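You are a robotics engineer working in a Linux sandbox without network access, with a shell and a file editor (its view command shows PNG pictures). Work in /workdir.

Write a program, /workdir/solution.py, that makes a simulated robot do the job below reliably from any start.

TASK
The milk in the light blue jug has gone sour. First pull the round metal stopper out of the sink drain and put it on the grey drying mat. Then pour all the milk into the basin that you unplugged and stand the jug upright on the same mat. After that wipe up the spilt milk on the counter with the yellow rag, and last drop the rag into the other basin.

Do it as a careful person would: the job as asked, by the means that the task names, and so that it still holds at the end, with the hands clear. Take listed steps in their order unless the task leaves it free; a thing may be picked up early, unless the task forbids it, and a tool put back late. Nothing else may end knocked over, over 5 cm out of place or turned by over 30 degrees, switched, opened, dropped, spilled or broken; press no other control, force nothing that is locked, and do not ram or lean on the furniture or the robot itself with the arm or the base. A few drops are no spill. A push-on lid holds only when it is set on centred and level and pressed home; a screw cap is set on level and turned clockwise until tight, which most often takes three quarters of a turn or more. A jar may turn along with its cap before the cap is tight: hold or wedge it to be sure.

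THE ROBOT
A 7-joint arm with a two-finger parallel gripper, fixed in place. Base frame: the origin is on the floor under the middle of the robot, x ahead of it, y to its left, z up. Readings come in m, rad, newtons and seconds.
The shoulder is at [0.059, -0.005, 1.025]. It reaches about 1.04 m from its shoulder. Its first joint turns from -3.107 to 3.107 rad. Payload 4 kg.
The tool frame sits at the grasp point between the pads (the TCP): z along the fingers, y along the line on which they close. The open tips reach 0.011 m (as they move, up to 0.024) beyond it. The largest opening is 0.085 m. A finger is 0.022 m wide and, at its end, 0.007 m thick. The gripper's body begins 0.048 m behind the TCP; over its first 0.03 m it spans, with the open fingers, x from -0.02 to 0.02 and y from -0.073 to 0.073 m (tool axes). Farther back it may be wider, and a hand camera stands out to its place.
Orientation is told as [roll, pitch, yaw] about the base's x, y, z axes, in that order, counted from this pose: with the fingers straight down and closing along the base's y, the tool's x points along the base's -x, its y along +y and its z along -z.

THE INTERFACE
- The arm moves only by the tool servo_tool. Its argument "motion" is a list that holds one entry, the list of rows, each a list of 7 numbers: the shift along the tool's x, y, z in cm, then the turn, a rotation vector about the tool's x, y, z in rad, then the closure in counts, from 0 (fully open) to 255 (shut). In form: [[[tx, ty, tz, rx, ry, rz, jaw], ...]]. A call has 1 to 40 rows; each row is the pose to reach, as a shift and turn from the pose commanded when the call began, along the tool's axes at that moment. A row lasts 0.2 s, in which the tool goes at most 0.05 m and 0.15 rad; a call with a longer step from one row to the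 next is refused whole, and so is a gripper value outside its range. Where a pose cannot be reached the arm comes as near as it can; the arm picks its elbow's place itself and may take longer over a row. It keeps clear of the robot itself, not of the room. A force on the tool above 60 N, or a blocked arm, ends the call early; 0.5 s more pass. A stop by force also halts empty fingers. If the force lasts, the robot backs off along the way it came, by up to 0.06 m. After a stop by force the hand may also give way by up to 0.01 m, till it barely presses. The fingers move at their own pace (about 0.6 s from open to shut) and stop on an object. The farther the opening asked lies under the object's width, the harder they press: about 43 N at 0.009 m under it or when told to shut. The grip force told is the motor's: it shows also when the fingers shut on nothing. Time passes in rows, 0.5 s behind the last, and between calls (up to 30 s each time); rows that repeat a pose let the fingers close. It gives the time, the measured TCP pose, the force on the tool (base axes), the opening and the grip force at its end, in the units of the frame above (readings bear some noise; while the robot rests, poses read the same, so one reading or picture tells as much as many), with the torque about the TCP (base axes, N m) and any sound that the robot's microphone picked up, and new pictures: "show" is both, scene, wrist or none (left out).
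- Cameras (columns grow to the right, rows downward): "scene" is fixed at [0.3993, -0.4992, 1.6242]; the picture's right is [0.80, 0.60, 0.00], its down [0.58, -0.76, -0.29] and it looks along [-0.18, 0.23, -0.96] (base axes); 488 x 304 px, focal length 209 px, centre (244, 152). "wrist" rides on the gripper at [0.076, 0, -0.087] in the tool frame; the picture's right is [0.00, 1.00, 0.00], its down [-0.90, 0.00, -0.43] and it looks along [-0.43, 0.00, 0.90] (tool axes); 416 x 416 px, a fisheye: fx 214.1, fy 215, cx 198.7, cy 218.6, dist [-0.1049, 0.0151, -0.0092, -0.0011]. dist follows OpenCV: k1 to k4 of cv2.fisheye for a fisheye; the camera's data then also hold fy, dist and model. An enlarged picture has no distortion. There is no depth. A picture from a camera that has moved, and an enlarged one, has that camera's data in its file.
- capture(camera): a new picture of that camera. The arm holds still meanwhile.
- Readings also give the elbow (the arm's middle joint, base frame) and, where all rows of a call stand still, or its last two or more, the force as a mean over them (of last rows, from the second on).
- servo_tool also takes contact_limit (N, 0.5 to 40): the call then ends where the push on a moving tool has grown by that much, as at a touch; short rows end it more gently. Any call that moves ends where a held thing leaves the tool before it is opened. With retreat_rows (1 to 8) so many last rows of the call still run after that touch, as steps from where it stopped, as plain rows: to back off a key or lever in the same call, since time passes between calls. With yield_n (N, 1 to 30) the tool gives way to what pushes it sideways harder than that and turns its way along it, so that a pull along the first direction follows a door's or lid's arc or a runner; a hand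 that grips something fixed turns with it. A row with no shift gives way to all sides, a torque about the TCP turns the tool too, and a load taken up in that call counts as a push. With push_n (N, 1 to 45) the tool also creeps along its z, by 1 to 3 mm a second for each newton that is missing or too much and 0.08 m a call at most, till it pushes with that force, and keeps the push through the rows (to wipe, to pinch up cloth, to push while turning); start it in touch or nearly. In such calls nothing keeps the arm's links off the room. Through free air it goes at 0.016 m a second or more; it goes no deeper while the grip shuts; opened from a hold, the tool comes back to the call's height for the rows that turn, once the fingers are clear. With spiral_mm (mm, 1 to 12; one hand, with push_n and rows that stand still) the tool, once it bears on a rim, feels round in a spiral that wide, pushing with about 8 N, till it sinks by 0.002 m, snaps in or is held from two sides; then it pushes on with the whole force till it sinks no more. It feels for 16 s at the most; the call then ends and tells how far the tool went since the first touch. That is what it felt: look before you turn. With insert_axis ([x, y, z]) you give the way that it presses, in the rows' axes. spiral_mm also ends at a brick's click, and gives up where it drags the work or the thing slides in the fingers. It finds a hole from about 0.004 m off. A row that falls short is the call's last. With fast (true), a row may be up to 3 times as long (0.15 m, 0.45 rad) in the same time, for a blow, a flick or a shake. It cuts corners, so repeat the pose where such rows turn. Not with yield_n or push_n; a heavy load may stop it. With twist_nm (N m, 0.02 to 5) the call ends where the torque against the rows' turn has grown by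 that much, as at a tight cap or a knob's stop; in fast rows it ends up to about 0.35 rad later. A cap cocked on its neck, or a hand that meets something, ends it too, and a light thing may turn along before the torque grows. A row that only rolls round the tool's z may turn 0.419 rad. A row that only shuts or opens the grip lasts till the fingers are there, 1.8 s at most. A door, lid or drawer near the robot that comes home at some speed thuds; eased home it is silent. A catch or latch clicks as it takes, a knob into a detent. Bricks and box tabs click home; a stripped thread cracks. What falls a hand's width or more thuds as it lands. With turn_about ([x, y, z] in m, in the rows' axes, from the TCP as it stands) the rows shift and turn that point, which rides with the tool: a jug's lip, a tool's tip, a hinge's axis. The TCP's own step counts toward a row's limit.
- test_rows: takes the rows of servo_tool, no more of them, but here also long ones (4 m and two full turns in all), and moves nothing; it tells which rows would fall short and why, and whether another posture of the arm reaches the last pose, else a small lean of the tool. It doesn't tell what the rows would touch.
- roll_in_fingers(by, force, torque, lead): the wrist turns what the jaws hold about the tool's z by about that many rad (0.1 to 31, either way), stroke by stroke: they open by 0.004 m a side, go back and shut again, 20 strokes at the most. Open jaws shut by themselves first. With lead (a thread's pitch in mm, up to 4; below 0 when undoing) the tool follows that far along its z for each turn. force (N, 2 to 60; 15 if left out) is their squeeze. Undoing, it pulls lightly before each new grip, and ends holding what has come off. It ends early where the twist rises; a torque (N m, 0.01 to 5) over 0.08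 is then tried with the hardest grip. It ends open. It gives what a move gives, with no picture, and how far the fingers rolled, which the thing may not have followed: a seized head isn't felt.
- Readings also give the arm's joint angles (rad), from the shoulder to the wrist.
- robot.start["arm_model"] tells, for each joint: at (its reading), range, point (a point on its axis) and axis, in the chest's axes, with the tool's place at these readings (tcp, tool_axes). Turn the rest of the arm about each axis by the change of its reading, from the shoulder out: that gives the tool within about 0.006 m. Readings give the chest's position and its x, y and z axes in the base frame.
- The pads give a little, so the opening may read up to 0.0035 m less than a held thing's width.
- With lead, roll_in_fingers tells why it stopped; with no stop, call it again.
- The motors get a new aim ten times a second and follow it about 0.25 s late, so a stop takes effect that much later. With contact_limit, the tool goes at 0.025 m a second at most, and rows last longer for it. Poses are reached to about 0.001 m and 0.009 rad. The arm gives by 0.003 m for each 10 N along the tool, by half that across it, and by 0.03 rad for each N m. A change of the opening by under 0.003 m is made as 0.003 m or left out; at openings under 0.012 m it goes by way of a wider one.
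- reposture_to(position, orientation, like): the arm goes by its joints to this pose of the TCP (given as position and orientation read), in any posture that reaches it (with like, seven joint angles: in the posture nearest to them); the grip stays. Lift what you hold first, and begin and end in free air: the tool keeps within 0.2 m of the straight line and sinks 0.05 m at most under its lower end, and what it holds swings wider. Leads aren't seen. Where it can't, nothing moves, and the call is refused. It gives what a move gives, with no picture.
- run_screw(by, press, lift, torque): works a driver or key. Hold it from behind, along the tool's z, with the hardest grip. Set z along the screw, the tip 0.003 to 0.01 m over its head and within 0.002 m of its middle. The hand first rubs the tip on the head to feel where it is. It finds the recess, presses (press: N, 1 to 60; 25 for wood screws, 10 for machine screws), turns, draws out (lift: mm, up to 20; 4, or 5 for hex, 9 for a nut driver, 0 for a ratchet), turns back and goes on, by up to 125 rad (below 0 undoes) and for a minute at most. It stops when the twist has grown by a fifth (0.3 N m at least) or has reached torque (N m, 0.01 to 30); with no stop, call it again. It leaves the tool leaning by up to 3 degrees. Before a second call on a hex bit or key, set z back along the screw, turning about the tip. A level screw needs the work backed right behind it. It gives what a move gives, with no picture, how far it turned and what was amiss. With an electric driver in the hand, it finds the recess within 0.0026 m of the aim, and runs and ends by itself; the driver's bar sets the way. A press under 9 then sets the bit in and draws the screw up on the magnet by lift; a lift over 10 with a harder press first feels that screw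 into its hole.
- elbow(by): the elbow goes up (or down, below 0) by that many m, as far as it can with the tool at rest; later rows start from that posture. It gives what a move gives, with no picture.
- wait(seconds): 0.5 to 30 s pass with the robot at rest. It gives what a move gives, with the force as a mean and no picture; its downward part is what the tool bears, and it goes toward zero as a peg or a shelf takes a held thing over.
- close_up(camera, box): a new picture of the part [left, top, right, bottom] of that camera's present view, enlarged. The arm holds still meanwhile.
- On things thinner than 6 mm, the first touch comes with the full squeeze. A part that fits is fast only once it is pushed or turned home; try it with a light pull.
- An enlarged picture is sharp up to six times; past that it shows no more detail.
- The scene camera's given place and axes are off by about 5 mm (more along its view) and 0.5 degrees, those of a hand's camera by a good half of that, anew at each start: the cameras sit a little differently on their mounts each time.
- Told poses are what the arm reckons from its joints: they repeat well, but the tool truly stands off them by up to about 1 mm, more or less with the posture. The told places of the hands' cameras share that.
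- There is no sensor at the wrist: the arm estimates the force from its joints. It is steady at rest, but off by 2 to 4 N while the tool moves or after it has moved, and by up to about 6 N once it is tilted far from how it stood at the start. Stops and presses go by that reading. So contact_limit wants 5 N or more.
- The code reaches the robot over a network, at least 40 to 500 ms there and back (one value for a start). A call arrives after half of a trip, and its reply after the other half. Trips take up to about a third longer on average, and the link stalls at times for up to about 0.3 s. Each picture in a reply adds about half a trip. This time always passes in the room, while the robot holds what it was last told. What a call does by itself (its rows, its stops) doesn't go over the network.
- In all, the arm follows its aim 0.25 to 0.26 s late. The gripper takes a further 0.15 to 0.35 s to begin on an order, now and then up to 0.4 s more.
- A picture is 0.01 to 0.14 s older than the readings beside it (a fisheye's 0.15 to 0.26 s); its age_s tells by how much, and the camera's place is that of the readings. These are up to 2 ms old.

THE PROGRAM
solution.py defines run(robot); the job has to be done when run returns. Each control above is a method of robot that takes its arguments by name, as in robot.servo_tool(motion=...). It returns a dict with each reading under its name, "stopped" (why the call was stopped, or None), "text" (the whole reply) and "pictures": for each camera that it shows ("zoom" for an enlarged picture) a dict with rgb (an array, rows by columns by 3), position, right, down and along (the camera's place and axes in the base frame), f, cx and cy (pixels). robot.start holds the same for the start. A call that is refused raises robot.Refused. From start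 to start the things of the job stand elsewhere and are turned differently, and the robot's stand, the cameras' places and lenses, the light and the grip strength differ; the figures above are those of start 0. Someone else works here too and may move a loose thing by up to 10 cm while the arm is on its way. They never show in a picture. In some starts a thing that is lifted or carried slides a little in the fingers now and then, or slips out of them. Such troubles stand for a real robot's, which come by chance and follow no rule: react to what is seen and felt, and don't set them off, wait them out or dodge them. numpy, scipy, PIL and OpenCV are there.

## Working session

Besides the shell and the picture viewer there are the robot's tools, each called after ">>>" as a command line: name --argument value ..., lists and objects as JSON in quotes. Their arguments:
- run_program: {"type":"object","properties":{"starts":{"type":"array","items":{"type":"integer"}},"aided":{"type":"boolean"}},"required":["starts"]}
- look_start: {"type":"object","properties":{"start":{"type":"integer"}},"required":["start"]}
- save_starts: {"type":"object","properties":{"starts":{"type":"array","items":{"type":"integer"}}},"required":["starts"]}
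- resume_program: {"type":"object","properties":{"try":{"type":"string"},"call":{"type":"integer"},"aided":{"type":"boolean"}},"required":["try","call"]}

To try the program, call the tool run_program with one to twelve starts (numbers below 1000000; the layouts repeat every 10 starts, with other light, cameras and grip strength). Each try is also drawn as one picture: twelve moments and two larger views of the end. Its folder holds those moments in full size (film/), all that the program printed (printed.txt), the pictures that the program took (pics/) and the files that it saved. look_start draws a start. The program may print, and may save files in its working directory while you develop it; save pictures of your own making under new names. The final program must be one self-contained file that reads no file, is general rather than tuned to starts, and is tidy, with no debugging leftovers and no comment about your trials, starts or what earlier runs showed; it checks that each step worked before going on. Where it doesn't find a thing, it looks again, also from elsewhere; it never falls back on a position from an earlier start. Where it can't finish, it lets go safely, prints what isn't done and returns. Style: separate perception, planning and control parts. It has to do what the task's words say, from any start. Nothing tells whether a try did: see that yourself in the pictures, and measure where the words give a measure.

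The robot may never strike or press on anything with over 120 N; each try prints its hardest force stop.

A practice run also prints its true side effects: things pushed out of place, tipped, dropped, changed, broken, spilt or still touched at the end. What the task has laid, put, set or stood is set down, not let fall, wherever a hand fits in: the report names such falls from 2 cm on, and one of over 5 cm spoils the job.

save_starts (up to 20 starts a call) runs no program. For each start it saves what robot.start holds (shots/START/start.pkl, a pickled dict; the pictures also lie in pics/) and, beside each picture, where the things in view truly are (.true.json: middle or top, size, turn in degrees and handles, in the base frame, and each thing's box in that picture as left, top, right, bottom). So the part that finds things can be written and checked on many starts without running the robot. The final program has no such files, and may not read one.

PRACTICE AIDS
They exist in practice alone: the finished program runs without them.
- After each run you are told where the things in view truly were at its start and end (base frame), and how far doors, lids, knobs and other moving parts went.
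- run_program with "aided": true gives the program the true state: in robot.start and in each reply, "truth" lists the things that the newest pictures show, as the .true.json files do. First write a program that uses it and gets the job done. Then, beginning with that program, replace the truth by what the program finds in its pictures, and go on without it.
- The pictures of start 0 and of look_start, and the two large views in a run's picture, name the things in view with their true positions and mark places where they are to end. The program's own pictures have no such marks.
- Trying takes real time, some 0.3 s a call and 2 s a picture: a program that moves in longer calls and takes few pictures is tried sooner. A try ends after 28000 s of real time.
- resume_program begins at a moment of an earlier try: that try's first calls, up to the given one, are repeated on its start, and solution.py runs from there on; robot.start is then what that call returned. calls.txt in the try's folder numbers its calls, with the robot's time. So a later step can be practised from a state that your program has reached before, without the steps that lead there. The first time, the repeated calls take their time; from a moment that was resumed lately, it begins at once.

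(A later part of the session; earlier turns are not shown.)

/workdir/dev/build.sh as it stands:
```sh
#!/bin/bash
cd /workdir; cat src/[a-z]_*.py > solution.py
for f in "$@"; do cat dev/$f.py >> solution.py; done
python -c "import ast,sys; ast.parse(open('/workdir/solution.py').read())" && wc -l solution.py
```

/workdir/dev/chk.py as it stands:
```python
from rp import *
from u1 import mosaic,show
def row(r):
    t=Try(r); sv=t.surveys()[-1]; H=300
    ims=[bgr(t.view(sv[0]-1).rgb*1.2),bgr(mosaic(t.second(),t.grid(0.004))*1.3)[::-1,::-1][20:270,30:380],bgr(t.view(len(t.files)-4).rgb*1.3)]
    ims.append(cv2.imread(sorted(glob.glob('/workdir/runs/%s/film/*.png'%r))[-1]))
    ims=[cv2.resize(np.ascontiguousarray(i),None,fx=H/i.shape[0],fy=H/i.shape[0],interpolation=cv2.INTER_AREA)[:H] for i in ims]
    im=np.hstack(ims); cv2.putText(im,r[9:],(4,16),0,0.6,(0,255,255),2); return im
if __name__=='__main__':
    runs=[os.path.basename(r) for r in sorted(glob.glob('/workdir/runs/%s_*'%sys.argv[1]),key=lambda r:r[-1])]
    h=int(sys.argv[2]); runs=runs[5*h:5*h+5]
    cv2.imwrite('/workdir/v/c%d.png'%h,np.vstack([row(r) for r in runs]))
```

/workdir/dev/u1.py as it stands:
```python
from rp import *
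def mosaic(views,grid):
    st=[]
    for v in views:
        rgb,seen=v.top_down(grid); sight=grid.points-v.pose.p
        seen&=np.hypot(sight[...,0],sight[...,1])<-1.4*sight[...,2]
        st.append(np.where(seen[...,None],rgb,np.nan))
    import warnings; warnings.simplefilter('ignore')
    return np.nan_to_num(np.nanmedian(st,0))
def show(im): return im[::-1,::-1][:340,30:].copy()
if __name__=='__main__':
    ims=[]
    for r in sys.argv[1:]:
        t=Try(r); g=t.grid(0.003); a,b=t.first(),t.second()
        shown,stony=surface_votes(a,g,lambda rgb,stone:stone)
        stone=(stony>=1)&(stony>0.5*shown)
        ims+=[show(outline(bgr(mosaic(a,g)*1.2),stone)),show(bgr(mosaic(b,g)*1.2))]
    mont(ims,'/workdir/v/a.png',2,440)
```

>>> run_program --starts '[642811,197366]' --aided true

```text
start 642811: the program ran to its end; ended at 427 s after 204 calls; force stops 0; side effects: none; picture: runs/054_start642811/film.png
truly, at the start (base frame, m): sink stopper middle [0.617, 0.12, 0.742], turned 0.0 degrees; drying mat middle [0.646, 0.615, 0.917], turned -1.0 degrees; milk jug middle [0.239, 0.554, 0.975], turned 0.0 degrees; washing-up sink middle [0.617, 0.12, 0.811], turned 0.0 degrees; yellow rag middle [0.524, -0.076, 0.915], its own corners [[0.443, -0.104, 0.884], [0.598, -0.106, 0.881], [0.604, -0.047, 0.896], [0.448, -0.044, 0.894]], 47% lying open; disposer sink middle [0.617, -0.275, 0.824], turned 0.0 degrees
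truly, at the end (base frame, m): sink stopper middle [0.478, 0.456, 0.935], turned 7.0 degrees; drying mat middle [0.646, 0.615, 0.917], turned -1.0 degrees; milk jug middle [0.622, 0.438, 0.979], turned -94.0 degrees; washing-up sink middle [0.617, 0.12, 0.811], turned 0.0 degrees; yellow rag middle [0.529, -0.196, 0.76], its own corners [[0.582, -0.233, 0.751], [0.567, -0.148, 0.748], [0.478, -0.157, 0.748], [0.485, -0.211, 0.749]], 42% lying open; disposer sink middle [0.617, -0.275, 0.824], turned 0.0 degrees; loofah scrubber middle [0.64, -0.074, 0.938]; faucet lever middle [0.833, -0.075, 1.063], turned to -0.0 degrees (shut 0.0, open 28.0); faucet spout middle [0.824, -0.085, 1.008], turned to 33.0 degrees (shut -45.0, open 45.0)
truly, parts that move: faucet lever turns from 0 (shut) to 28 (open) degrees: -0 at the start, -0 to -0 on the way, -0 at the end; faucet spout turns from -45 (shut) to 45 (open) degrees: 33 at the start, 33 to 33 on the way, 33 at the end; faucet mixer turns from -40 (shut) to 40 (open) degrees: 30 at the start, 30 to 30 on the way, 30 at the end; disposer plate turns from 0 (shut) to 360 (open) degrees: 0 at the start, 0 to 0 on the way, 0 at the end; narrow drawer slides from 0 (shut) to 420 (open) mm: 0 at the start, 0 to 0 on the way, 0 at the end
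Setback: the fingers missed the jug's wall
All steps are done.

start 197366: the program ran to its end; ended at 448 s after 221 calls; force stops 0; side effects: none; picture: runs/054_start197366/film.png
truly, at the start (base frame, m): sink stopper middle [0.38, -0.422, 0.742], turned -45.0 degrees; drying mat middle [0.762, -0.104, 0.917], turned -46.0 degrees; milk jug middle [0.405, 0.192, 0.975], turned 47.0 degrees; washing-up sink middle [0.38, -0.422, 0.811], turned -45.0 degrees; yellow rag middle [0.176, -0.495, 0.915], its own corners [[0.098, -0.457, 0.884], [0.207, -0.569, 0.881], [0.253, -0.531, 0.896], [0.145, -0.419, 0.894]], 47% lying open; disposer sink middle [0.101, -0.701, 0.824], turned -45.0 degrees
truly, at the end (base frame, m): sink stopper middle [0.531, -0.095, 0.935], turned -18.0 degrees; drying mat middle [0.762, -0.104, 0.917], turned -46.0 degrees; milk jug middle [0.626, -0.213, 0.979], turned -147.0 degrees; washing-up sink middle [0.38, -0.422, 0.811], turned -45.0 degrees; yellow rag middle [0.101, -0.588, 0.758], its own corners [[0.1, -0.639, 0.748], [0.162, -0.599, 0.749], [0.094, -0.522, 0.75], [0.055, -0.598, 0.748]], 48% lying open; disposer sink middle [0.101, -0.701, 0.824], turned -45.0 degrees; loofah scrubber middle [0.259, -0.576, 0.938]; faucet lever middle [0.395, -0.712, 1.063], turned to -0.0 degrees (shut 0.0, open 28.0)
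truly, parts that move: range front right burner dial turns from 0 (shut) to 240 (open) degrees: 0 at the start, 0 to 0 on the way, 0 at the end; faucet lever turns from 0 (shut) to 28 (open) degrees: -0 at the start, -0 to -0 on the way, -0 at the end; faucet spout turns from -45 (shut) to 45 (open) degrees: 33 at the start, 33 to 33 on the way, 33 at the end; faucet mixer turns from -40 (shut) to 40 (open) degrees: 30 at the start, 30 to 30 on the way, 30 at the end; disposer plate turns from 0 (shut) to 360 (open) degrees: 0 at the start, 0 to 0 on the way, 0 at the end; narrow drawer slides from 0 (shut) to 420 (open) mm: 0 at the start, 0 to 0 on the way, 0 at the end
Setback: the fingers missed the jug's wall
All steps are done.
```

```bash
cd /workdir; dev/build.sh; python dev/lint.py; diff solution.py dev/solution_v051.py; for r in runs/054_*; do echo $r; grep -A22 '!!!' $r/log.txt | cut -c1-170; done
```

```text
1599 solution.py
long [] trailing []
once ['run']
undefined set()
files []
1383,1384d1382
<         if not arm.holding:
<             raise Setback('the fingers missed the jug\'s wall')
runs/054_start197366
!!! aimed beside the jug
# turn_jug t 116.0
    mv  [0.3614, 0.184, 1.0824] F [-1.1, 0.6, -0.6] w 0.0348 q [0.25, 0.12, -0.34, 1.62, 0.04, 1.41, 1.0] 
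   look 14
  jugfit [0.3983 0.1839 0.9192] yaw 46.9 tilt 0.0 q 0.79 err [ 0.5 -0.6  4.2] yaw -0.1 truetilt 0
    mv  [0.3007, 0.1831, 1.0664] F [-0.5, 1.8, 0.8] w 0.0348 q [0.27, -0.0, -0.37, 1.8, 0.0, 1.34, 0.94] 
    mv {'contact_limit': 8} [0.3003, 0.1826, 1.0223] F [-0.5, 0.8, 0.8] w 0.0348 q [0.28, 0.03, -0.38, 1.91, 0.01, 1.2, 0.92] 
    grip 255  [0.3003, 0.1826, 1.0224] F [-0.5, 0.8, 0.8] w 0.0 g 23.9 
>>> Setback: the fingers missed the jug's wall
# get_clear t 128.5
    grip 150  [0.3003, 0.1826, 1.0224] F [-0.6, 0.8, 0.8] w 0.0348 g 0.0 
    mv  [0.3001, 0.1825, 1.1106] F [0.0, 1.5, -0.9] w 0.0348 q [0.27, -0.02, -0.36, 1.67, -0.01, 1.49, 0.95] 
# locate_jug t 131.5
    mv  [0.3698, 0.1666, 1.1404] F [-1.7, 3.8, -1.0] w 0.0348 q [0.31, 0.17, -0.22, 1.38, 0.03, 1.69, -0.03] 
   look 15
  jugfit [0.4002 0.1836 0.9223] yaw 45.9 tilt 0.0 q 0.93 err [ 1.6 -2.2  7.3] yaw -1.1 truetilt 0
  full True
# turn_jug t 136.0
    mv  [0.3615, 0.1822, 1.0816] F [-1.0, 0.2, 0.2] w 0.0348 q [0.23, 0.12, -0.36, 1.63, 0.05, 1.41, 1.0] 
   look 16
  jugfit [0.3983 0.1838 0.9191] yaw 46.7 tilt 0.0 q 0.76 err [ 0.4 -0.7  4.1] yaw -0.3 truetilt 0
    mv  [0.3608, 0.1835, 1.0666] F [-1.2, 2.0, -0.3] w 0.0348 q [0.23, 0.12, -0.36, 1.67, 0.04, 1.35, 1.0] 
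    mv {'contact_limit': 8} [0.3598, 0.1834, 1.022] F [-1.2, 1.1, -0.2] w 0.0348 q [0.23, 0.15, -0.36, 1.78, 0.06, 1.21, 0.97] 
runs/054_start642811
!!! aimed beside the jug
# turn_jug t 113.5
    mv  [0.2187, 0.5146, 1.0806] F [0.1, 1.5, 0.2] w 0.0356 q [0.96, 0.65, -0.7, 0.96, 0.4, 1.65, 1.44] 
   look 14
  jugfit [0.2265 0.554  0.9164] yaw 1.8 tilt 0.0 q 0.97 err [-1.5 -0.   1.4] yaw 1.8 truetilt 0
    mv  [0.2099, 0.4577, 1.0656] F [1.9, 1.5, 0.2] w 0.0356 q [0.82, 0.51, -0.74, 1.25, 0.34, 1.5, 1.44] 
    mv {'contact_limit': 8} [0.21, 0.4568, 1.02] F [-0.4, 0.5, -0.9] w 0.0356 q [0.82, 0.53, -0.73, 1.37, 0.35, 1.37, 1.42] 
    grip 255  [0.2098, 0.4569, 1.0203] F [-0.5, 0.5, -0.8] w 0.0 g 29.6 
>>> Setback: the fingers missed the jug's wall
# get_clear t 126.1
    grip 150  [0.2098, 0.4569, 1.0203] F [-0.4, 0.5, -0.8] w 0.0348 g 0.0 
    mv  [0.2095, 0.4574, 1.11] F [0.9, -0.4, 0.8] w 0.0348 q [0.85, 0.5, -0.74, 1.12, 0.33, 1.64, 1.46] 
# locate_jug t 129.4
    mv  [0.2016, 0.4699, 1.1114] F [1.7, 0.1, -0.1] w 0.0348 q [0.9, 0.21, -0.46, 1.5, 0.12, 1.11, -0.1] 
   look 15
  jugfit [0.2265 0.5521 0.9165] yaw -0.0 tilt 0.0 q 0.99 err [-1.5 -1.9  1.5] yaw -0.0 truetilt 0
  full True
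# turn_jug t 134.8
    mv  [0.2201, 0.5147, 1.0798] F [-0.4, 3.3, 1.4] w 0.0348 q [0.96, 0.65, -0.71, 0.96, 0.41, 1.65, 1.44] 
   look 16
  jugfit [0.2265 0.5538 0.9164] yaw 1.3 tilt 0.0 q 0.92 err [-1.5 -0.2  1.4] yaw 1.3 truetilt 0
    mv  [0.2195, 0.5161, 1.0673] F [0.9, 0.9, 0.1] w 0.0348 q [0.95, 0.66, -0.71, 1.0, 0.41, 1.61, 1.43] 
    mv {'contact_limit': 8} [0.2201, 0.5165, 1.0196] F [0.3, 0.0, 0.8] w 0.0348 q [0.92, 0.67, -0.71, 1.13, 0.42, 1.48, 1.41] 
```

>>> run_program --starts '[302610,413721,524832,635943,746054,857165,968276,179387,280498,391509]'

```text
start 302610: the program ran to its end; ended at 457 s after 207 calls; force stops 0; side effects: none; picture: runs/055_start302610/film.png
truly, at the start (base frame, m): sink stopper middle [0.38, -0.493, 0.742], turned -45.0 degrees; drying mat middle [0.763, -0.093, 0.917], turned -46.0 degrees; milk jug middle [0.502, 0.153, 0.975], turned 9.0 degrees; washing-up sink middle [0.38, -0.493, 0.811], turned -45.0 degrees; yellow rag middle [0.175, -0.566, 0.915], its own corners [[0.098, -0.528, 0.884], [0.207, -0.639, 0.881], [0.253, -0.602, 0.896], [0.144, -0.49, 0.894]], 47% lying open; disposer sink middle [0.1, -0.772, 0.824], turned -45.0 degrees; bamboo dish rack middle [0.823, -0.05, 1.046], turned -46.0 degrees
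truly, at the end (base frame, m): sink stopper middle [0.537, -0.086, 0.935], turned -12.0 degrees; drying mat middle [0.763, -0.093, 0.917], turned -46.0 degrees; milk jug middle [0.625, -0.195, 0.979], turned -142.0 degrees; washing-up sink middle [0.38, -0.493, 0.811], turned -45.0 degrees; yellow rag middle [0.099, -0.65, 0.76], its own corners [[0.088, -0.699, 0.748], [0.153, -0.633, 0.749], [0.08, -0.596, 0.75], [0.056, -0.643, 0.75]], 41% lying open; disposer sink middle [0.1, -0.772, 0.824], turned -45.0 degrees; loofah scrubber middle [0.259, -0.646, 0.938]
truly, parts that move: faucet lever turns from 0 (shut) to 28 (open) degrees: -0 at the start, -0 to -0 on the way, -0 at the end; faucet spout turns from -45 (shut) to 45 (open) degrees: 33 at the start, 33 to 33 on the way, 33 at the end; range front right burner dial turns from 0 (shut) to 240 (open) degrees: 0 at the start, 0 to 0 on the way, 0 at the end; range back right burner dial turns from 0 (shut) to 240 (open) degrees: 0 at the start, 0 to 0 on the way, 0 at the end; faucet mixer turns from -40 (shut) to 40 (open) degrees: 30 at the start, 30 to 30 on the way, 30 at the end; disposer plate turns from 0 (shut) to 360 (open) degrees: 0 at the start, 0 to 0 on the way, 0 at the end; narrow drawer slides from 0 (shut) to 420 (open) mm: 0 at the start, 0 to 0 on the way, 0 at the end; hand soap pump slides from 0 (shut) to 13 (open) mm: -0 at the start, -0 to -0 on the way, -0 at the end
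All steps are done.

start 413721: the program ran to its end; ended at 360 s after 192 calls; force stops 0; side effects: none; picture: runs/055_start413721/film.png
truly, at the start (base frame, m): sink stopper middle [0.617, 0.12, 0.742], turned 0.0 degrees; drying mat middle [0.646, 0.615, 0.917], turned -1.0 degrees; milk jug middle [0.239, 0.554, 0.975], turned 0.0 degrees; washing-up sink middle [0.617, 0.12, 0.811], turned 0.0 degrees; yellow rag middle [0.524, -0.076, 0.915], its own corners [[0.443, -0.104, 0.884], [0.598, -0.106, 0.881], [0.604, -0.047, 0.896], [0.448, -0.044, 0.894]], 47% lying open; disposer sink middle [0.617, -0.275, 0.824], turned 0.0 degrees
truly, at the end (base frame, m): sink stopper middle [0.479, 0.46, 0.935], turned 8.0 degrees; drying mat middle [0.646, 0.615, 0.917], turned -1.0 degrees; milk jug middle [0.623, 0.439, 0.979], turned -88.0 degrees; washing-up sink middle [0.617, 0.12, 0.811], turned 0.0 degrees; yellow rag middle [0.537, -0.192, 0.758], its own corners [[0.554, -0.231, 0.749], [0.579, -0.14, 0.75], [0.491, -0.163, 0.75], [0.499, -0.224, 0.75]], 43% lying open; disposer sink middle [0.617, -0.275, 0.824], turned 0.0 degrees; loofah scrubber middle [0.64, -0.074, 0.938]; faucet lever middle [0.833, -0.075, 1.063], turned to -0.0 degrees (shut 0.0, open 28.0); faucet spout middle [0.824, -0.085, 1.008], turned to 33.0 degrees (shut -45.0, open 45.0)
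truly, parts that move: faucet lever turns from 0 (shut) to 28 (open) degrees: -0 at the start, -0 to -0 on the way, -0 at the end; faucet spout turns from -45 (shut) to 45 (open) degrees: 33 at the start, 33 to 33 on the way, 33 at the end; faucet mixer turns from -40 (shut) to 40 (open) degrees: 30 at the start, 30 to 30 on the way, 30 at the end; disposer plate turns from 0 (shut) to 360 (open) degrees: 0 at the start, 0 to 0 on the way, 0 at the end; narrow drawer slides from 0 (shut) to 420 (open) mm: 0 at the start, 0 to 0 on the way, 0 at the end; hand soap pump slides from 0 (shut) to 13 (open) mm: -0 at the start, -0 to -0 on the way, -0 at the end
All steps are done.

start 524832: the program ran to its end; ended at 420 s after 195 calls; force stops 0; side effects: none; picture: runs/055_start524832/film.png
truly, at the start (base frame, m): sink stopper middle [0.451, -0.493, 0.742], turned -45.0 degrees; drying mat middle [0.867, -0.059, 0.917], turned -46.0 degrees; milk jug middle [0.549, 0.107, 0.975], turned -52.0 degrees; washing-up sink middle [0.451, -0.493, 0.811], turned -45.0 degrees; yellow rag middle [0.246, -0.566, 0.915], its own corners [[0.169, -0.528, 0.884], [0.278, -0.639, 0.881], [0.324, -0.602, 0.896], [0.215, -0.49, 0.894]], 47% lying open; disposer sink middle [0.171, -0.772, 0.824], turned -45.0 degrees; loofah scrubber middle [0.33, -0.646, 0.938]
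truly, at the end (base frame, m): sink stopper middle [0.644, -0.062, 0.935], turned -19.0 degrees; drying mat middle [0.867, -0.059, 0.917], turned -46.0 degrees; milk jug middle [0.742, -0.173, 0.979], turned -134.0 degrees; washing-up sink middle [0.451, -0.493, 0.811], turned -45.0 degrees; yellow rag middle [0.161, -0.654, 0.761], its own corners [[0.144, -0.712, 0.748], [0.238, -0.659, 0.748], [0.188, -0.595, 0.748], [0.125, -0.633, 0.747]], 47% lying open; disposer sink middle [0.171, -0.772, 0.824], turned -45.0 degrees; loofah scrubber middle [0.33, -0.646, 0.938]
truly, parts that move: range front right burner dial turns from 0 (shut) to 240 (open) degrees: 0 at the start, 0 to 0 on the way, 0 at the end; faucet spout turns from -45 (shut) to 45 (open) degrees: 33 at the start, 33 to 33 on the way, 33 at the end; faucet lever turns from 0 (shut) to 28 (open) degrees: -0 at the start, -0 to -0 on the way, -0 at the end; faucet mixer turns from -40 (shut) to 40 (open) degrees: 30 at the start, 30 to 30 on the way, 30 at the end; disposer plate turns from 0 (shut) to 360 (open) degrees: 0 at the start, 0 to 0 on the way, 0 at the end; narrow drawer slides from 0 (shut) to 420 (open) mm: 0 at the start, 0 to 0 on the way, 0 at the end; hand soap pump slides from 0 (shut) to 13 (open) mm: -0 at the start, -0 to -0 on the way, -0 at the end
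All steps are done.

start 635943: the program ran to its end; ended at 390 s after 192 calls; force stops 0; side effects: none; picture: runs/055_start635943/film.png
truly, at the start (base frame, m): sink stopper middle [0.717, 0.02, 0.742], turned 0.0 degrees; drying mat middle [0.705, 0.581, 0.917], turned -1.0 degrees; milk jug middle [0.312, 0.562, 0.975], turned 1.0 degrees; washing-up sink middle [0.717, 0.02, 0.811], turned 0.0 degrees; yellow rag middle [0.624, -0.176, 0.915], its own corners [[0.543, -0.204, 0.884], [0.698, -0.206, 0.881], [0.704, -0.147, 0.896], [0.548, -0.144, 0.894]], 47% lying open; disposer sink middle [0.717, -0.375, 0.824], turned 0.0 degrees
truly, at the end (base frame, m): sink stopper middle [0.54, 0.428, 0.935], turned 19.0 degrees; drying mat middle [0.705, 0.581, 0.917], turned -1.0 degrees; milk jug middle [0.689, 0.413, 0.979], turned -99.0 degrees; washing-up sink middle [0.717, 0.02, 0.811], turned 0.0 degrees; yellow rag middle [0.633, -0.293, 0.759], its own corners [[0.635, -0.332, 0.749], [0.689, -0.258, 0.748], [0.571, -0.272, 0.751], [0.603, -0.317, 0.75]], 43% lying open; disposer sink middle [0.717, -0.375, 0.824], turned 0.0 degrees; loofah scrubber middle [0.74, -0.174, 0.938]
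truly, parts that move: faucet spout turns from -45 (shut) to 45 (open) degrees: 33 at the start, 33 to 33 on the way, 33 at the end; faucet lever turns from 0 (shut) to 28 (open) degrees: -0 at the start, -0 to -0 on the way, -0 at the end; faucet mixer turns from -40 (shut) to 40 (open) degrees: 30 at the start, 30 to 30 on the way, 30 at the end; disposer plate turns from 0 (shut) to 360 (open) degrees: 0 at the start, 0 to 0 on the way, 0 at the end; narrow drawer slides from 0 (shut) to 420 (open) mm: 0 at the start, 0 to 0 on the way, 0 at the end; hand soap pump slides from 0 (shut) to 13 (open) mm: -0 at the start, -0 to -0 on the way, -0 at the end
All steps are done.

start 746054: the program ran to its end; ended at 404 s after 194 calls; force stops 0; side effects: none; picture: runs/055_start746054/film.png
truly, at the start (base frame, m): sink stopper middle [0.451, -0.422, 0.742], turned -45.0 degrees; drying mat middle [0.858, -0.129, 0.917], turned -46.0 degrees; milk jug middle [0.52, 0.197, 0.975], turned 170.0 degrees; washing-up sink middle [0.451, -0.422, 0.811], turned -45.0 degrees; yellow rag middle [0.246, -0.495, 0.915], its own corners [[0.169, -0.457, 0.884], [0.278, -0.569, 0.881], [0.324, -0.531, 0.896], [0.215, -0.419, 0.894]], 47% lying open; disposer sink middle [0.171, -0.701, 0.824], turned -45.0 degrees; loofah scrubber middle [0.33, -0.575, 0.938]
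truly, at the end (base frame, m): sink stopper middle [0.63, -0.121, 0.935], turned -22.0 degrees; drying mat middle [0.858, -0.129, 0.917], turned -46.0 degrees; milk jug middle [0.724, -0.23, 0.979], turned -143.0 degrees; washing-up sink middle [0.451, -0.422, 0.811], turned -45.0 degrees; yellow rag middle [0.171, -0.585, 0.759], its own corners [[0.149, -0.63, 0.748], [0.241, -0.574, 0.749], [0.145, -0.54, 0.749], [0.137, -0.569, 0.749]], 44% lying open; disposer sink middle [0.171, -0.701, 0.824], turned -45.0 degrees; loofah scrubber middle [0.33, -0.575, 0.938]
truly, parts that move: faucet lever turns from 0 (shut) to 28 (open) degrees: -0 at the start, -0 to -0 on the way, -0 at the end; faucet spout turns from -45 (shut) to 45 (open) degrees: 33 at the start, 33 to 33 on the way, 33 at the end; disposer plate turns from 0 (shut) to 360 (open) degrees: 0 at the start, 0 to 0 on the way, 0 at the end; narrow drawer slides from 0 (shut) to 420 (open) mm: 0 at the start, 0 to 0 on the way, 0 at the end; faucet mixer turns from -40 (shut) to 40 (open) degrees: 30 at the start, 30 to 30 on the way, 30 at the end; range front right burner dial turns from 0 (shut) to 240 (open) degrees: 0 at the start, 0 to 0 on the way, 0 at the end
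All steps are done.

start 857165: the program ran to its end; ended at 358 s after 192 calls; force stops 0; side effects: none; picture: runs/055_start857165/film.png
truly, at the start (base frame, m): sink stopper middle [0.617, 0.22, 0.742], turned 0.0 degrees; drying mat middle [0.699, 0.715, 0.917], turned -1.0 degrees; milk jug middle [0.224, 0.686, 0.975], turned -141.0 degrees; washing-up sink middle [0.617, 0.22, 0.811], turned 0.0 degrees; yellow rag middle [0.524, 0.024, 0.915], its own corners [[0.443, -0.004, 0.884], [0.598, -0.006, 0.881], [0.604, 0.053, 0.896], [0.448, 0.056, 0.894]], 47% lying open; disposer sink middle [0.617, -0.175, 0.824], turned 0.0 degrees
truly, at the end (base frame, m): sink stopper middle [0.535, 0.554, 0.935], turned -2.0 degrees; drying mat middle [0.699, 0.715, 0.917], turned -1.0 degrees; milk jug middle [0.683, 0.55, 0.979], turned -88.0 degrees; washing-up sink middle [0.617, 0.22, 0.811], turned 0.0 degrees; yellow rag middle [0.533, -0.094, 0.756], its own corners [[0.486, -0.066, 0.752], [0.483, -0.124, 0.749], [0.59, -0.137, 0.75], [0.598, -0.07, 0.748]], 46% lying open; disposer sink middle [0.617, -0.175, 0.824], turned 0.0 degrees; loofah scrubber middle [0.64, 0.026, 0.938]; faucet lever middle [0.833, 0.025, 1.063], turned to -0.0 degrees (shut 0.0, open 28.0); faucet spout middle [0.824, 0.015, 1.008], turned to 33.0 degrees (shut -45.0, open 45.0)
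truly, parts that move: faucet lever turns from 0 (shut) to 28 (open) degrees: -0 at the start, -0 to -0 on the way, -0 at the end; faucet spout turns from -45 (shut) to 45 (open) degrees: 33 at the start, 33 to 33 on the way, 33 at the end; faucet mixer turns from -40 (shut) to 40 (open) degrees: 30 at the start, 30 to 30 on the way, 30 at the end; hand soap pump slides from 0 (shut) to 13 (open) mm: -0 at the start, -0 to -0 on the way, -0 at the end; narrow drawer slides from 0 (shut) to 420 (open) mm: 0 at the start, 0 to 0 on the way, 0 at the end; disposer plate turns from 0 (shut) to 360 (open) degrees: 0 at the start, 0 to 0 on the way, 0 at the end
All steps are done.

start 968276: the program ran to its end; ended at 410 s after 211 calls; force stops 0; side effects: none; picture: runs/055_start968276/film.png
truly, at the start (base frame, m): sink stopper middle [0.38, -0.422, 0.742], turned -45.0 degrees; drying mat middle [0.762, -0.104, 0.917], turned -46.0 degrees; milk jug middle [0.405, 0.192, 0.975], turned 47.0 degrees; washing-up sink middle [0.38, -0.422, 0.811], turned -45.0 degrees; yellow rag middle [0.176, -0.495, 0.915], its own corners [[0.098, -0.457, 0.884], [0.207, -0.569, 0.881], [0.253, -0.531, 0.896], [0.145, -0.419, 0.894]], 47% lying open; disposer sink middle [0.101, -0.701, 0.824], turned -45.0 degrees
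truly, at the end (base frame, m): sink stopper middle [0.538, -0.094, 0.935], turned -17.0 degrees; drying mat middle [0.762, -0.104, 0.917], turned -46.0 degrees; milk jug middle [0.632, -0.215, 0.979], turned -149.0 degrees; washing-up sink middle [0.38, -0.422, 0.811], turned -45.0 degrees; yellow rag middle [0.091, -0.59, 0.758], its own corners [[0.072, -0.666, 0.749], [0.157, -0.569, 0.749], [0.101, -0.556, 0.748], [0.06, -0.567, 0.749]], 46% lying open; disposer sink middle [0.101, -0.701, 0.824], turned -45.0 degrees; loofah scrubber middle [0.259, -0.576, 0.938]; faucet lever middle [0.395, -0.712, 1.063], turned to -0.0 degrees (shut 0.0, open 28.0)
truly, parts that move: faucet lever turns from 0 (shut) to 28 (open) degrees: -0 at the start, -0 to -0 on the way, -0 at the end; faucet spout turns from -45 (shut) to 45 (open) degrees: 33 at the start, 33 to 33 on the way, 33 at the end; faucet mixer turns from -40 (shut) to 40 (open) degrees: 30 at the start, 30 to 30 on the way, 30 at the end; range front right burner dial turns from 0 (shut) to 240 (open) degrees: 0 at the start, 0 to 0 on the way, 0 at the end; disposer plate turns from 0 (shut) to 360 (open) degrees: 0 at the start, 0 to 0 on the way, 0 at the end; narrow drawer slides from 0 (shut) to 420 (open) mm: 0 at the start, 0 to 0 on the way, 0 at the end; hand soap pump slides from 0 (shut) to 13 (open) mm: -0 at the start, -0 to -0 on the way, -0 at the end
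All steps are done.

start 179387: the program ran to its end; ended at 398 s after 195 calls; force stops 0; side effects: none; picture: runs/055_start179387/film.png
truly, at the start (base frame, m): sink stopper middle [0.617, -0.08, 0.742], turned 0.0 degrees; drying mat middle [0.605, 0.498, 0.917], turned -1.0 degrees; milk jug middle [0.225, 0.475, 0.975], turned -71.0 degrees; washing-up sink middle [0.617, -0.08, 0.811], turned 0.0 degrees; yellow rag middle [0.524, -0.276, 0.915], its own corners [[0.443, -0.304, 0.884], [0.598, -0.306, 0.881], [0.604, -0.247, 0.896], [0.448, -0.244, 0.894]], 47% lying open; disposer sink middle [0.617, -0.475, 0.824], turned 0.0 degrees; loofah scrubber middle [0.64, -0.274, 0.938]
truly, at the end (base frame, m): sink stopper middle [0.433, 0.336, 0.935], turned 27.0 degrees; drying mat middle [0.605, 0.498, 0.917], turned -1.0 degrees; milk jug middle [0.576, 0.326, 0.979], turned -100.0 degrees; washing-up sink middle [0.617, -0.08, 0.811], turned 0.0 degrees; yellow rag middle [0.532, -0.402, 0.758], its own corners [[0.597, -0.427, 0.75], [0.569, -0.355, 0.75], [0.519, -0.354, 0.748], [0.484, -0.404, 0.748]], 45% lying open; disposer sink middle [0.617, -0.475, 0.824], turned 0.0 degrees; loofah scrubber middle [0.64, -0.274, 0.938]
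truly, parts that move: faucet lever turns from 0 (shut) to 28 (open) degrees: -0 at the start, -0 to -0 on the way, -0 at the end; faucet spout turns from -45 (shut) to 45 (open) degrees: 33 at the start, 33 to 33 on the way, 33 at the end; range front right burner dial turns from 0 (shut) to 240 (open) degrees: 0 at the start, 0 to 0 on the way, 0 at the end; faucet mixer turns from -40 (shut) to 40 (open) degrees: 30 at the start, 30 to 30 on the way, 30 at the end; first sink cabinet door turns from 0 (shut) to 90 (open) degrees: 0 at the start, 0 to 0 on the way, 0 at the end; disposer plate turns from 0 (shut) to 360 (open) degrees: 0 at the start, 0 to 0 on the way, 0 at the end; narrow drawer slides from 0 (shut) to 420 (open) mm: 0 at the start, 0 to 0 on the way, 0 at the end
All steps are done.

start 280498: the program ran to its end; ended at 409 s after 204 calls; force stops 0; side effects: none; picture: runs/055_start280498/film.png
truly, at the start (base frame, m): sink stopper middle [0.617, 0.12, 0.742], turned 0.0 degrees; drying mat middle [0.605, 0.663, 0.917], turned -1.0 degrees; milk jug middle [0.276, 0.624, 0.975], turned 112.0 degrees; washing-up sink middle [0.617, 0.12, 0.811], turned 0.0 degrees; yellow rag middle [0.524, -0.076, 0.915], its own corners [[0.443, -0.104, 0.884], [0.598, -0.106, 0.881], [0.604, -0.047, 0.896], [0.448, -0.044, 0.894]], 47% lying open; disposer sink middle [0.617, -0.275, 0.824], turned 0.0 degrees
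truly, at the end (base frame, m): sink stopper middle [0.439, 0.499, 0.935], turned 8.0 degrees; drying mat middle [0.605, 0.663, 0.917], turned -1.0 degrees; milk jug middle [0.585, 0.491, 0.979], turned -87.0 degrees; washing-up sink middle [0.617, 0.12, 0.811], turned 0.0 degrees; yellow rag middle [0.536, -0.192, 0.758], its own corners [[0.578, -0.255, 0.748], [0.571, -0.148, 0.749], [0.478, -0.173, 0.749], [0.496, -0.195, 0.748]], 45% lying open; disposer sink middle [0.617, -0.275, 0.824], turned 0.0 degrees; loofah scrubber middle [0.64, -0.074, 0.938]; faucet lever middle [0.833, -0.075, 1.063], turned to -0.0 degrees (shut 0.0, open 28.0); faucet spout middle [0.824, -0.085, 1.008], turned to 33.0 degrees (shut -45.0, open 45.0)
truly, parts that move: faucet lever turns from 0 (shut) to 28 (open) degrees: -0 at the start, -0 to -0 on the way, -0 at the end; faucet spout turns from -45 (shut) to 45 (open) degrees: 33 at the start, 33 to 33 on the way, 33 at the end; faucet mixer turns from -40 (shut) to 40 (open) degrees: 30 at the start, 30 to 30 on the way, 30 at the end; disposer plate turns from 0 (shut) to 360 (open) degrees: 0 at the start, 0 to 0 on the way, 0 at the end; narrow drawer slides from 0 (shut) to 420 (open) mm: 0 at the start, 0 to 0 on the way, 0 at the end; hand soap pump slides from 0 (shut) to 13 (open) mm: -0 at the start, -0 to -0 on the way, -0 at the end
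All steps are done.

start 391509: the program ran to its end; ended at 410 s after 210 calls; force stops 0; side effects: none; picture: runs/055_start391509/film.png
truly, at the start (base frame, m): sink stopper middle [0.567, -0.13, 0.742], turned 0.0 degrees; drying mat middle [0.555, 0.436, 0.917], turned -1.0 degrees; milk jug middle [0.215, 0.422, 0.975], turned 90.0 degrees; washing-up sink middle [0.567, -0.13, 0.811], turned 0.0 degrees; yellow rag middle [0.474, -0.326, 0.915], its own corners [[0.393, -0.354, 0.884], [0.548, -0.356, 0.881], [0.554, -0.297, 0.896], [0.398, -0.294, 0.894]], 47% lying open; disposer sink middle [0.567, -0.525, 0.824], turned 0.0 degrees
truly, at the end (base frame, m): sink stopper middle [0.445, 0.275, 0.935], turned 34.0 degrees; drying mat middle [0.555, 0.436, 0.917], turned -1.0 degrees; milk jug middle [0.59, 0.264, 0.979], turned -103.0 degrees; washing-up sink middle [0.567, -0.13, 0.811], turned 0.0 degrees; yellow rag middle [0.483, -0.435, 0.758], its own corners [[0.498, -0.48, 0.748], [0.508, -0.381, 0.753], [0.423, -0.4, 0.748], [0.442, -0.468, 0.748]], 47% lying open; disposer sink middle [0.567, -0.525, 0.824], turned 0.0 degrees; loofah scrubber middle [0.59, -0.324, 0.938]; faucet lever middle [0.783, -0.325, 1.063], turned to -0.0 degrees (shut 0.0, open 28.0)
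truly, parts that move: range front right burner dial turns from 0 (shut) to 240 (open) degrees: 0 at the start, 0 to 0 on the way, 0 at the end; faucet lever turns from 0 (shut) to 28 (open) degrees: -0 at the start, -0 to -0 on the way, -0 at the end; faucet spout turns from -45 (shut) to 45 (open) degrees: 33 at the start, 33 to 33 on the way, 33 at the end; faucet mixer turns from -40 (shut) to 40 (open) degrees: 30 at the start, 30 to 30 on the way, 30 at the end; first sink cabinet door turns from 0 (shut) to 90 (open) degrees: 0 at the start, 0 to 0 on the way, 0 at the end; disposer plate turns from 0 (shut) to 360 (open) degrees: 0 at the start, 0 to 0 on the way, 0 at the end; narrow drawer slides from 0 (shut) to 420 (open) mm: 0 at the start, 0 to 0 on the way, 0 at the end; hand soap pump slides from 0 (shut) to 13 (open) mm: -0 at the start, -0 to -0 on the way, -0 at the end
All steps are done.
```

```bash
cd /workdir/dev; (python chk.py 055 0 & python chk.py 055 1; wait); cd ..; cmp solution.py runs/055_start302610/solution.py && echo "solution.py is the tested file"; python dev/lint.py; grep -nE "truth|open\(|pickle|development" solution.py; grep -c Setback runs/055_*/printed.txt
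```

```text
solution.py is the tested file
long [] trailing []
once ['run']
undefined set()
files []
runs/055_start179387/printed.txt:0
runs/055_start280498/printed.txt:0
runs/055_start302610/printed.txt:0
runs/055_start391509/printed.txt:0
runs/055_start413721/printed.txt:0
runs/055_start524832/printed.txt:0
runs/055_start635943/printed.txt:0
runs/055_start746054/printed.txt:0
runs/055_start857165/printed.txt:0
runs/055_start968276/printed.txt:0
```

View /workdir/v/c0.png

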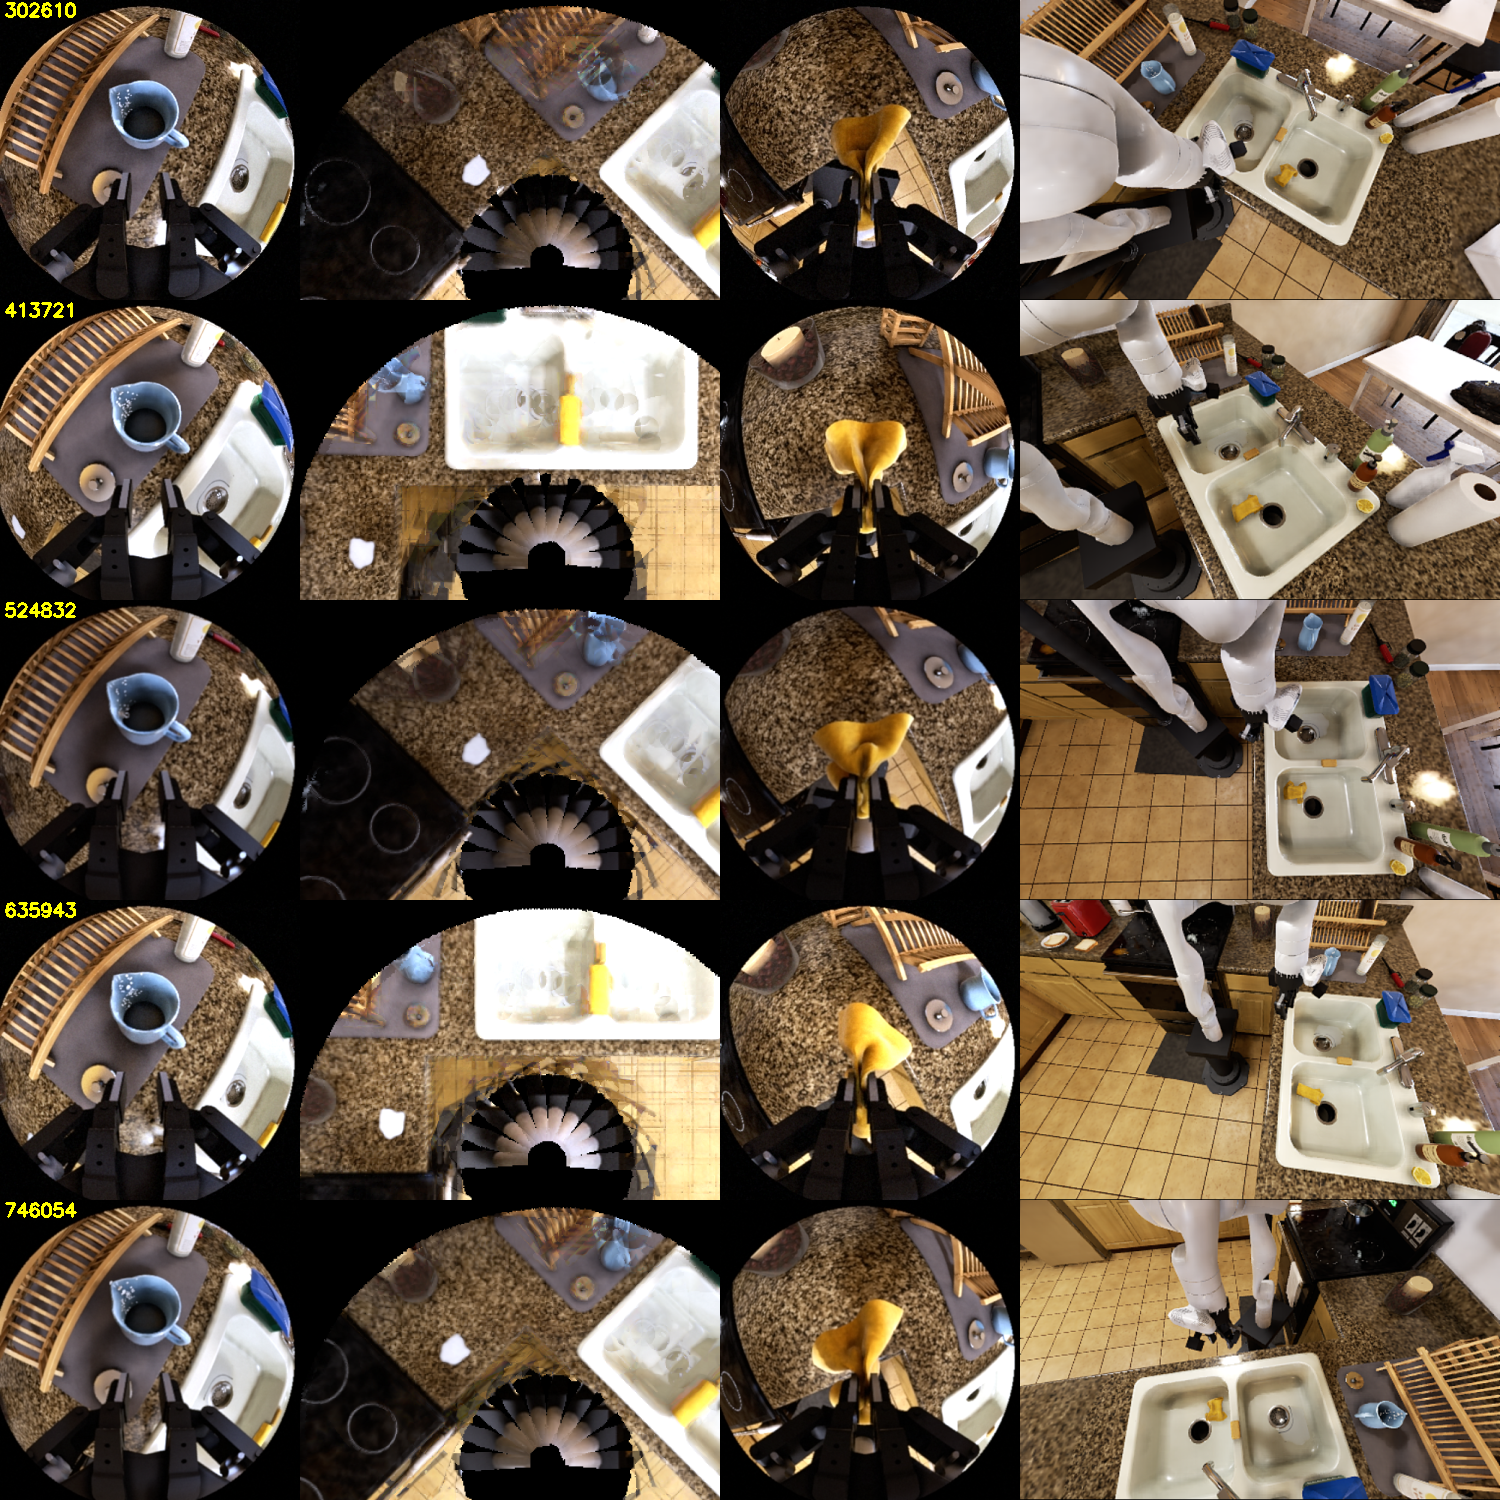

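View /workdir/v/c1.png

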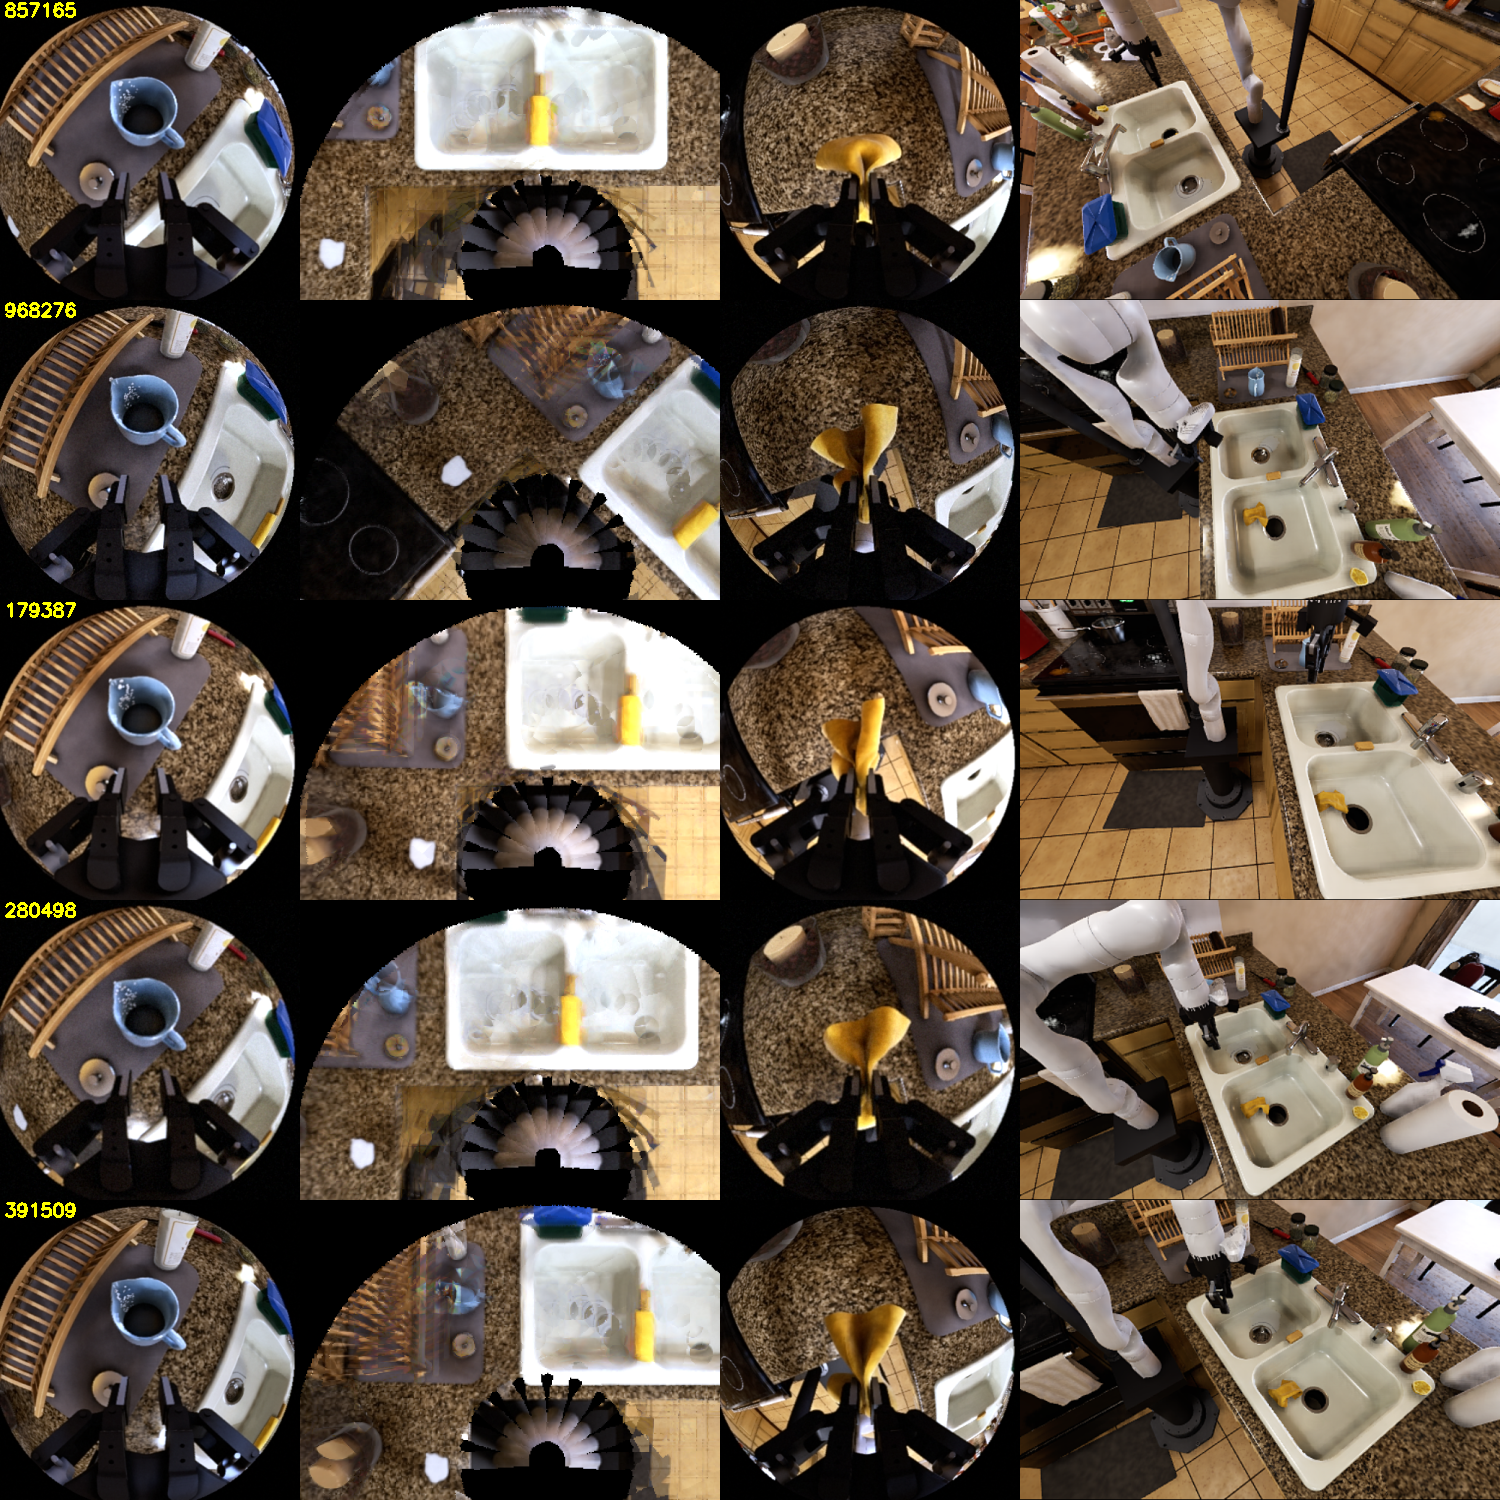

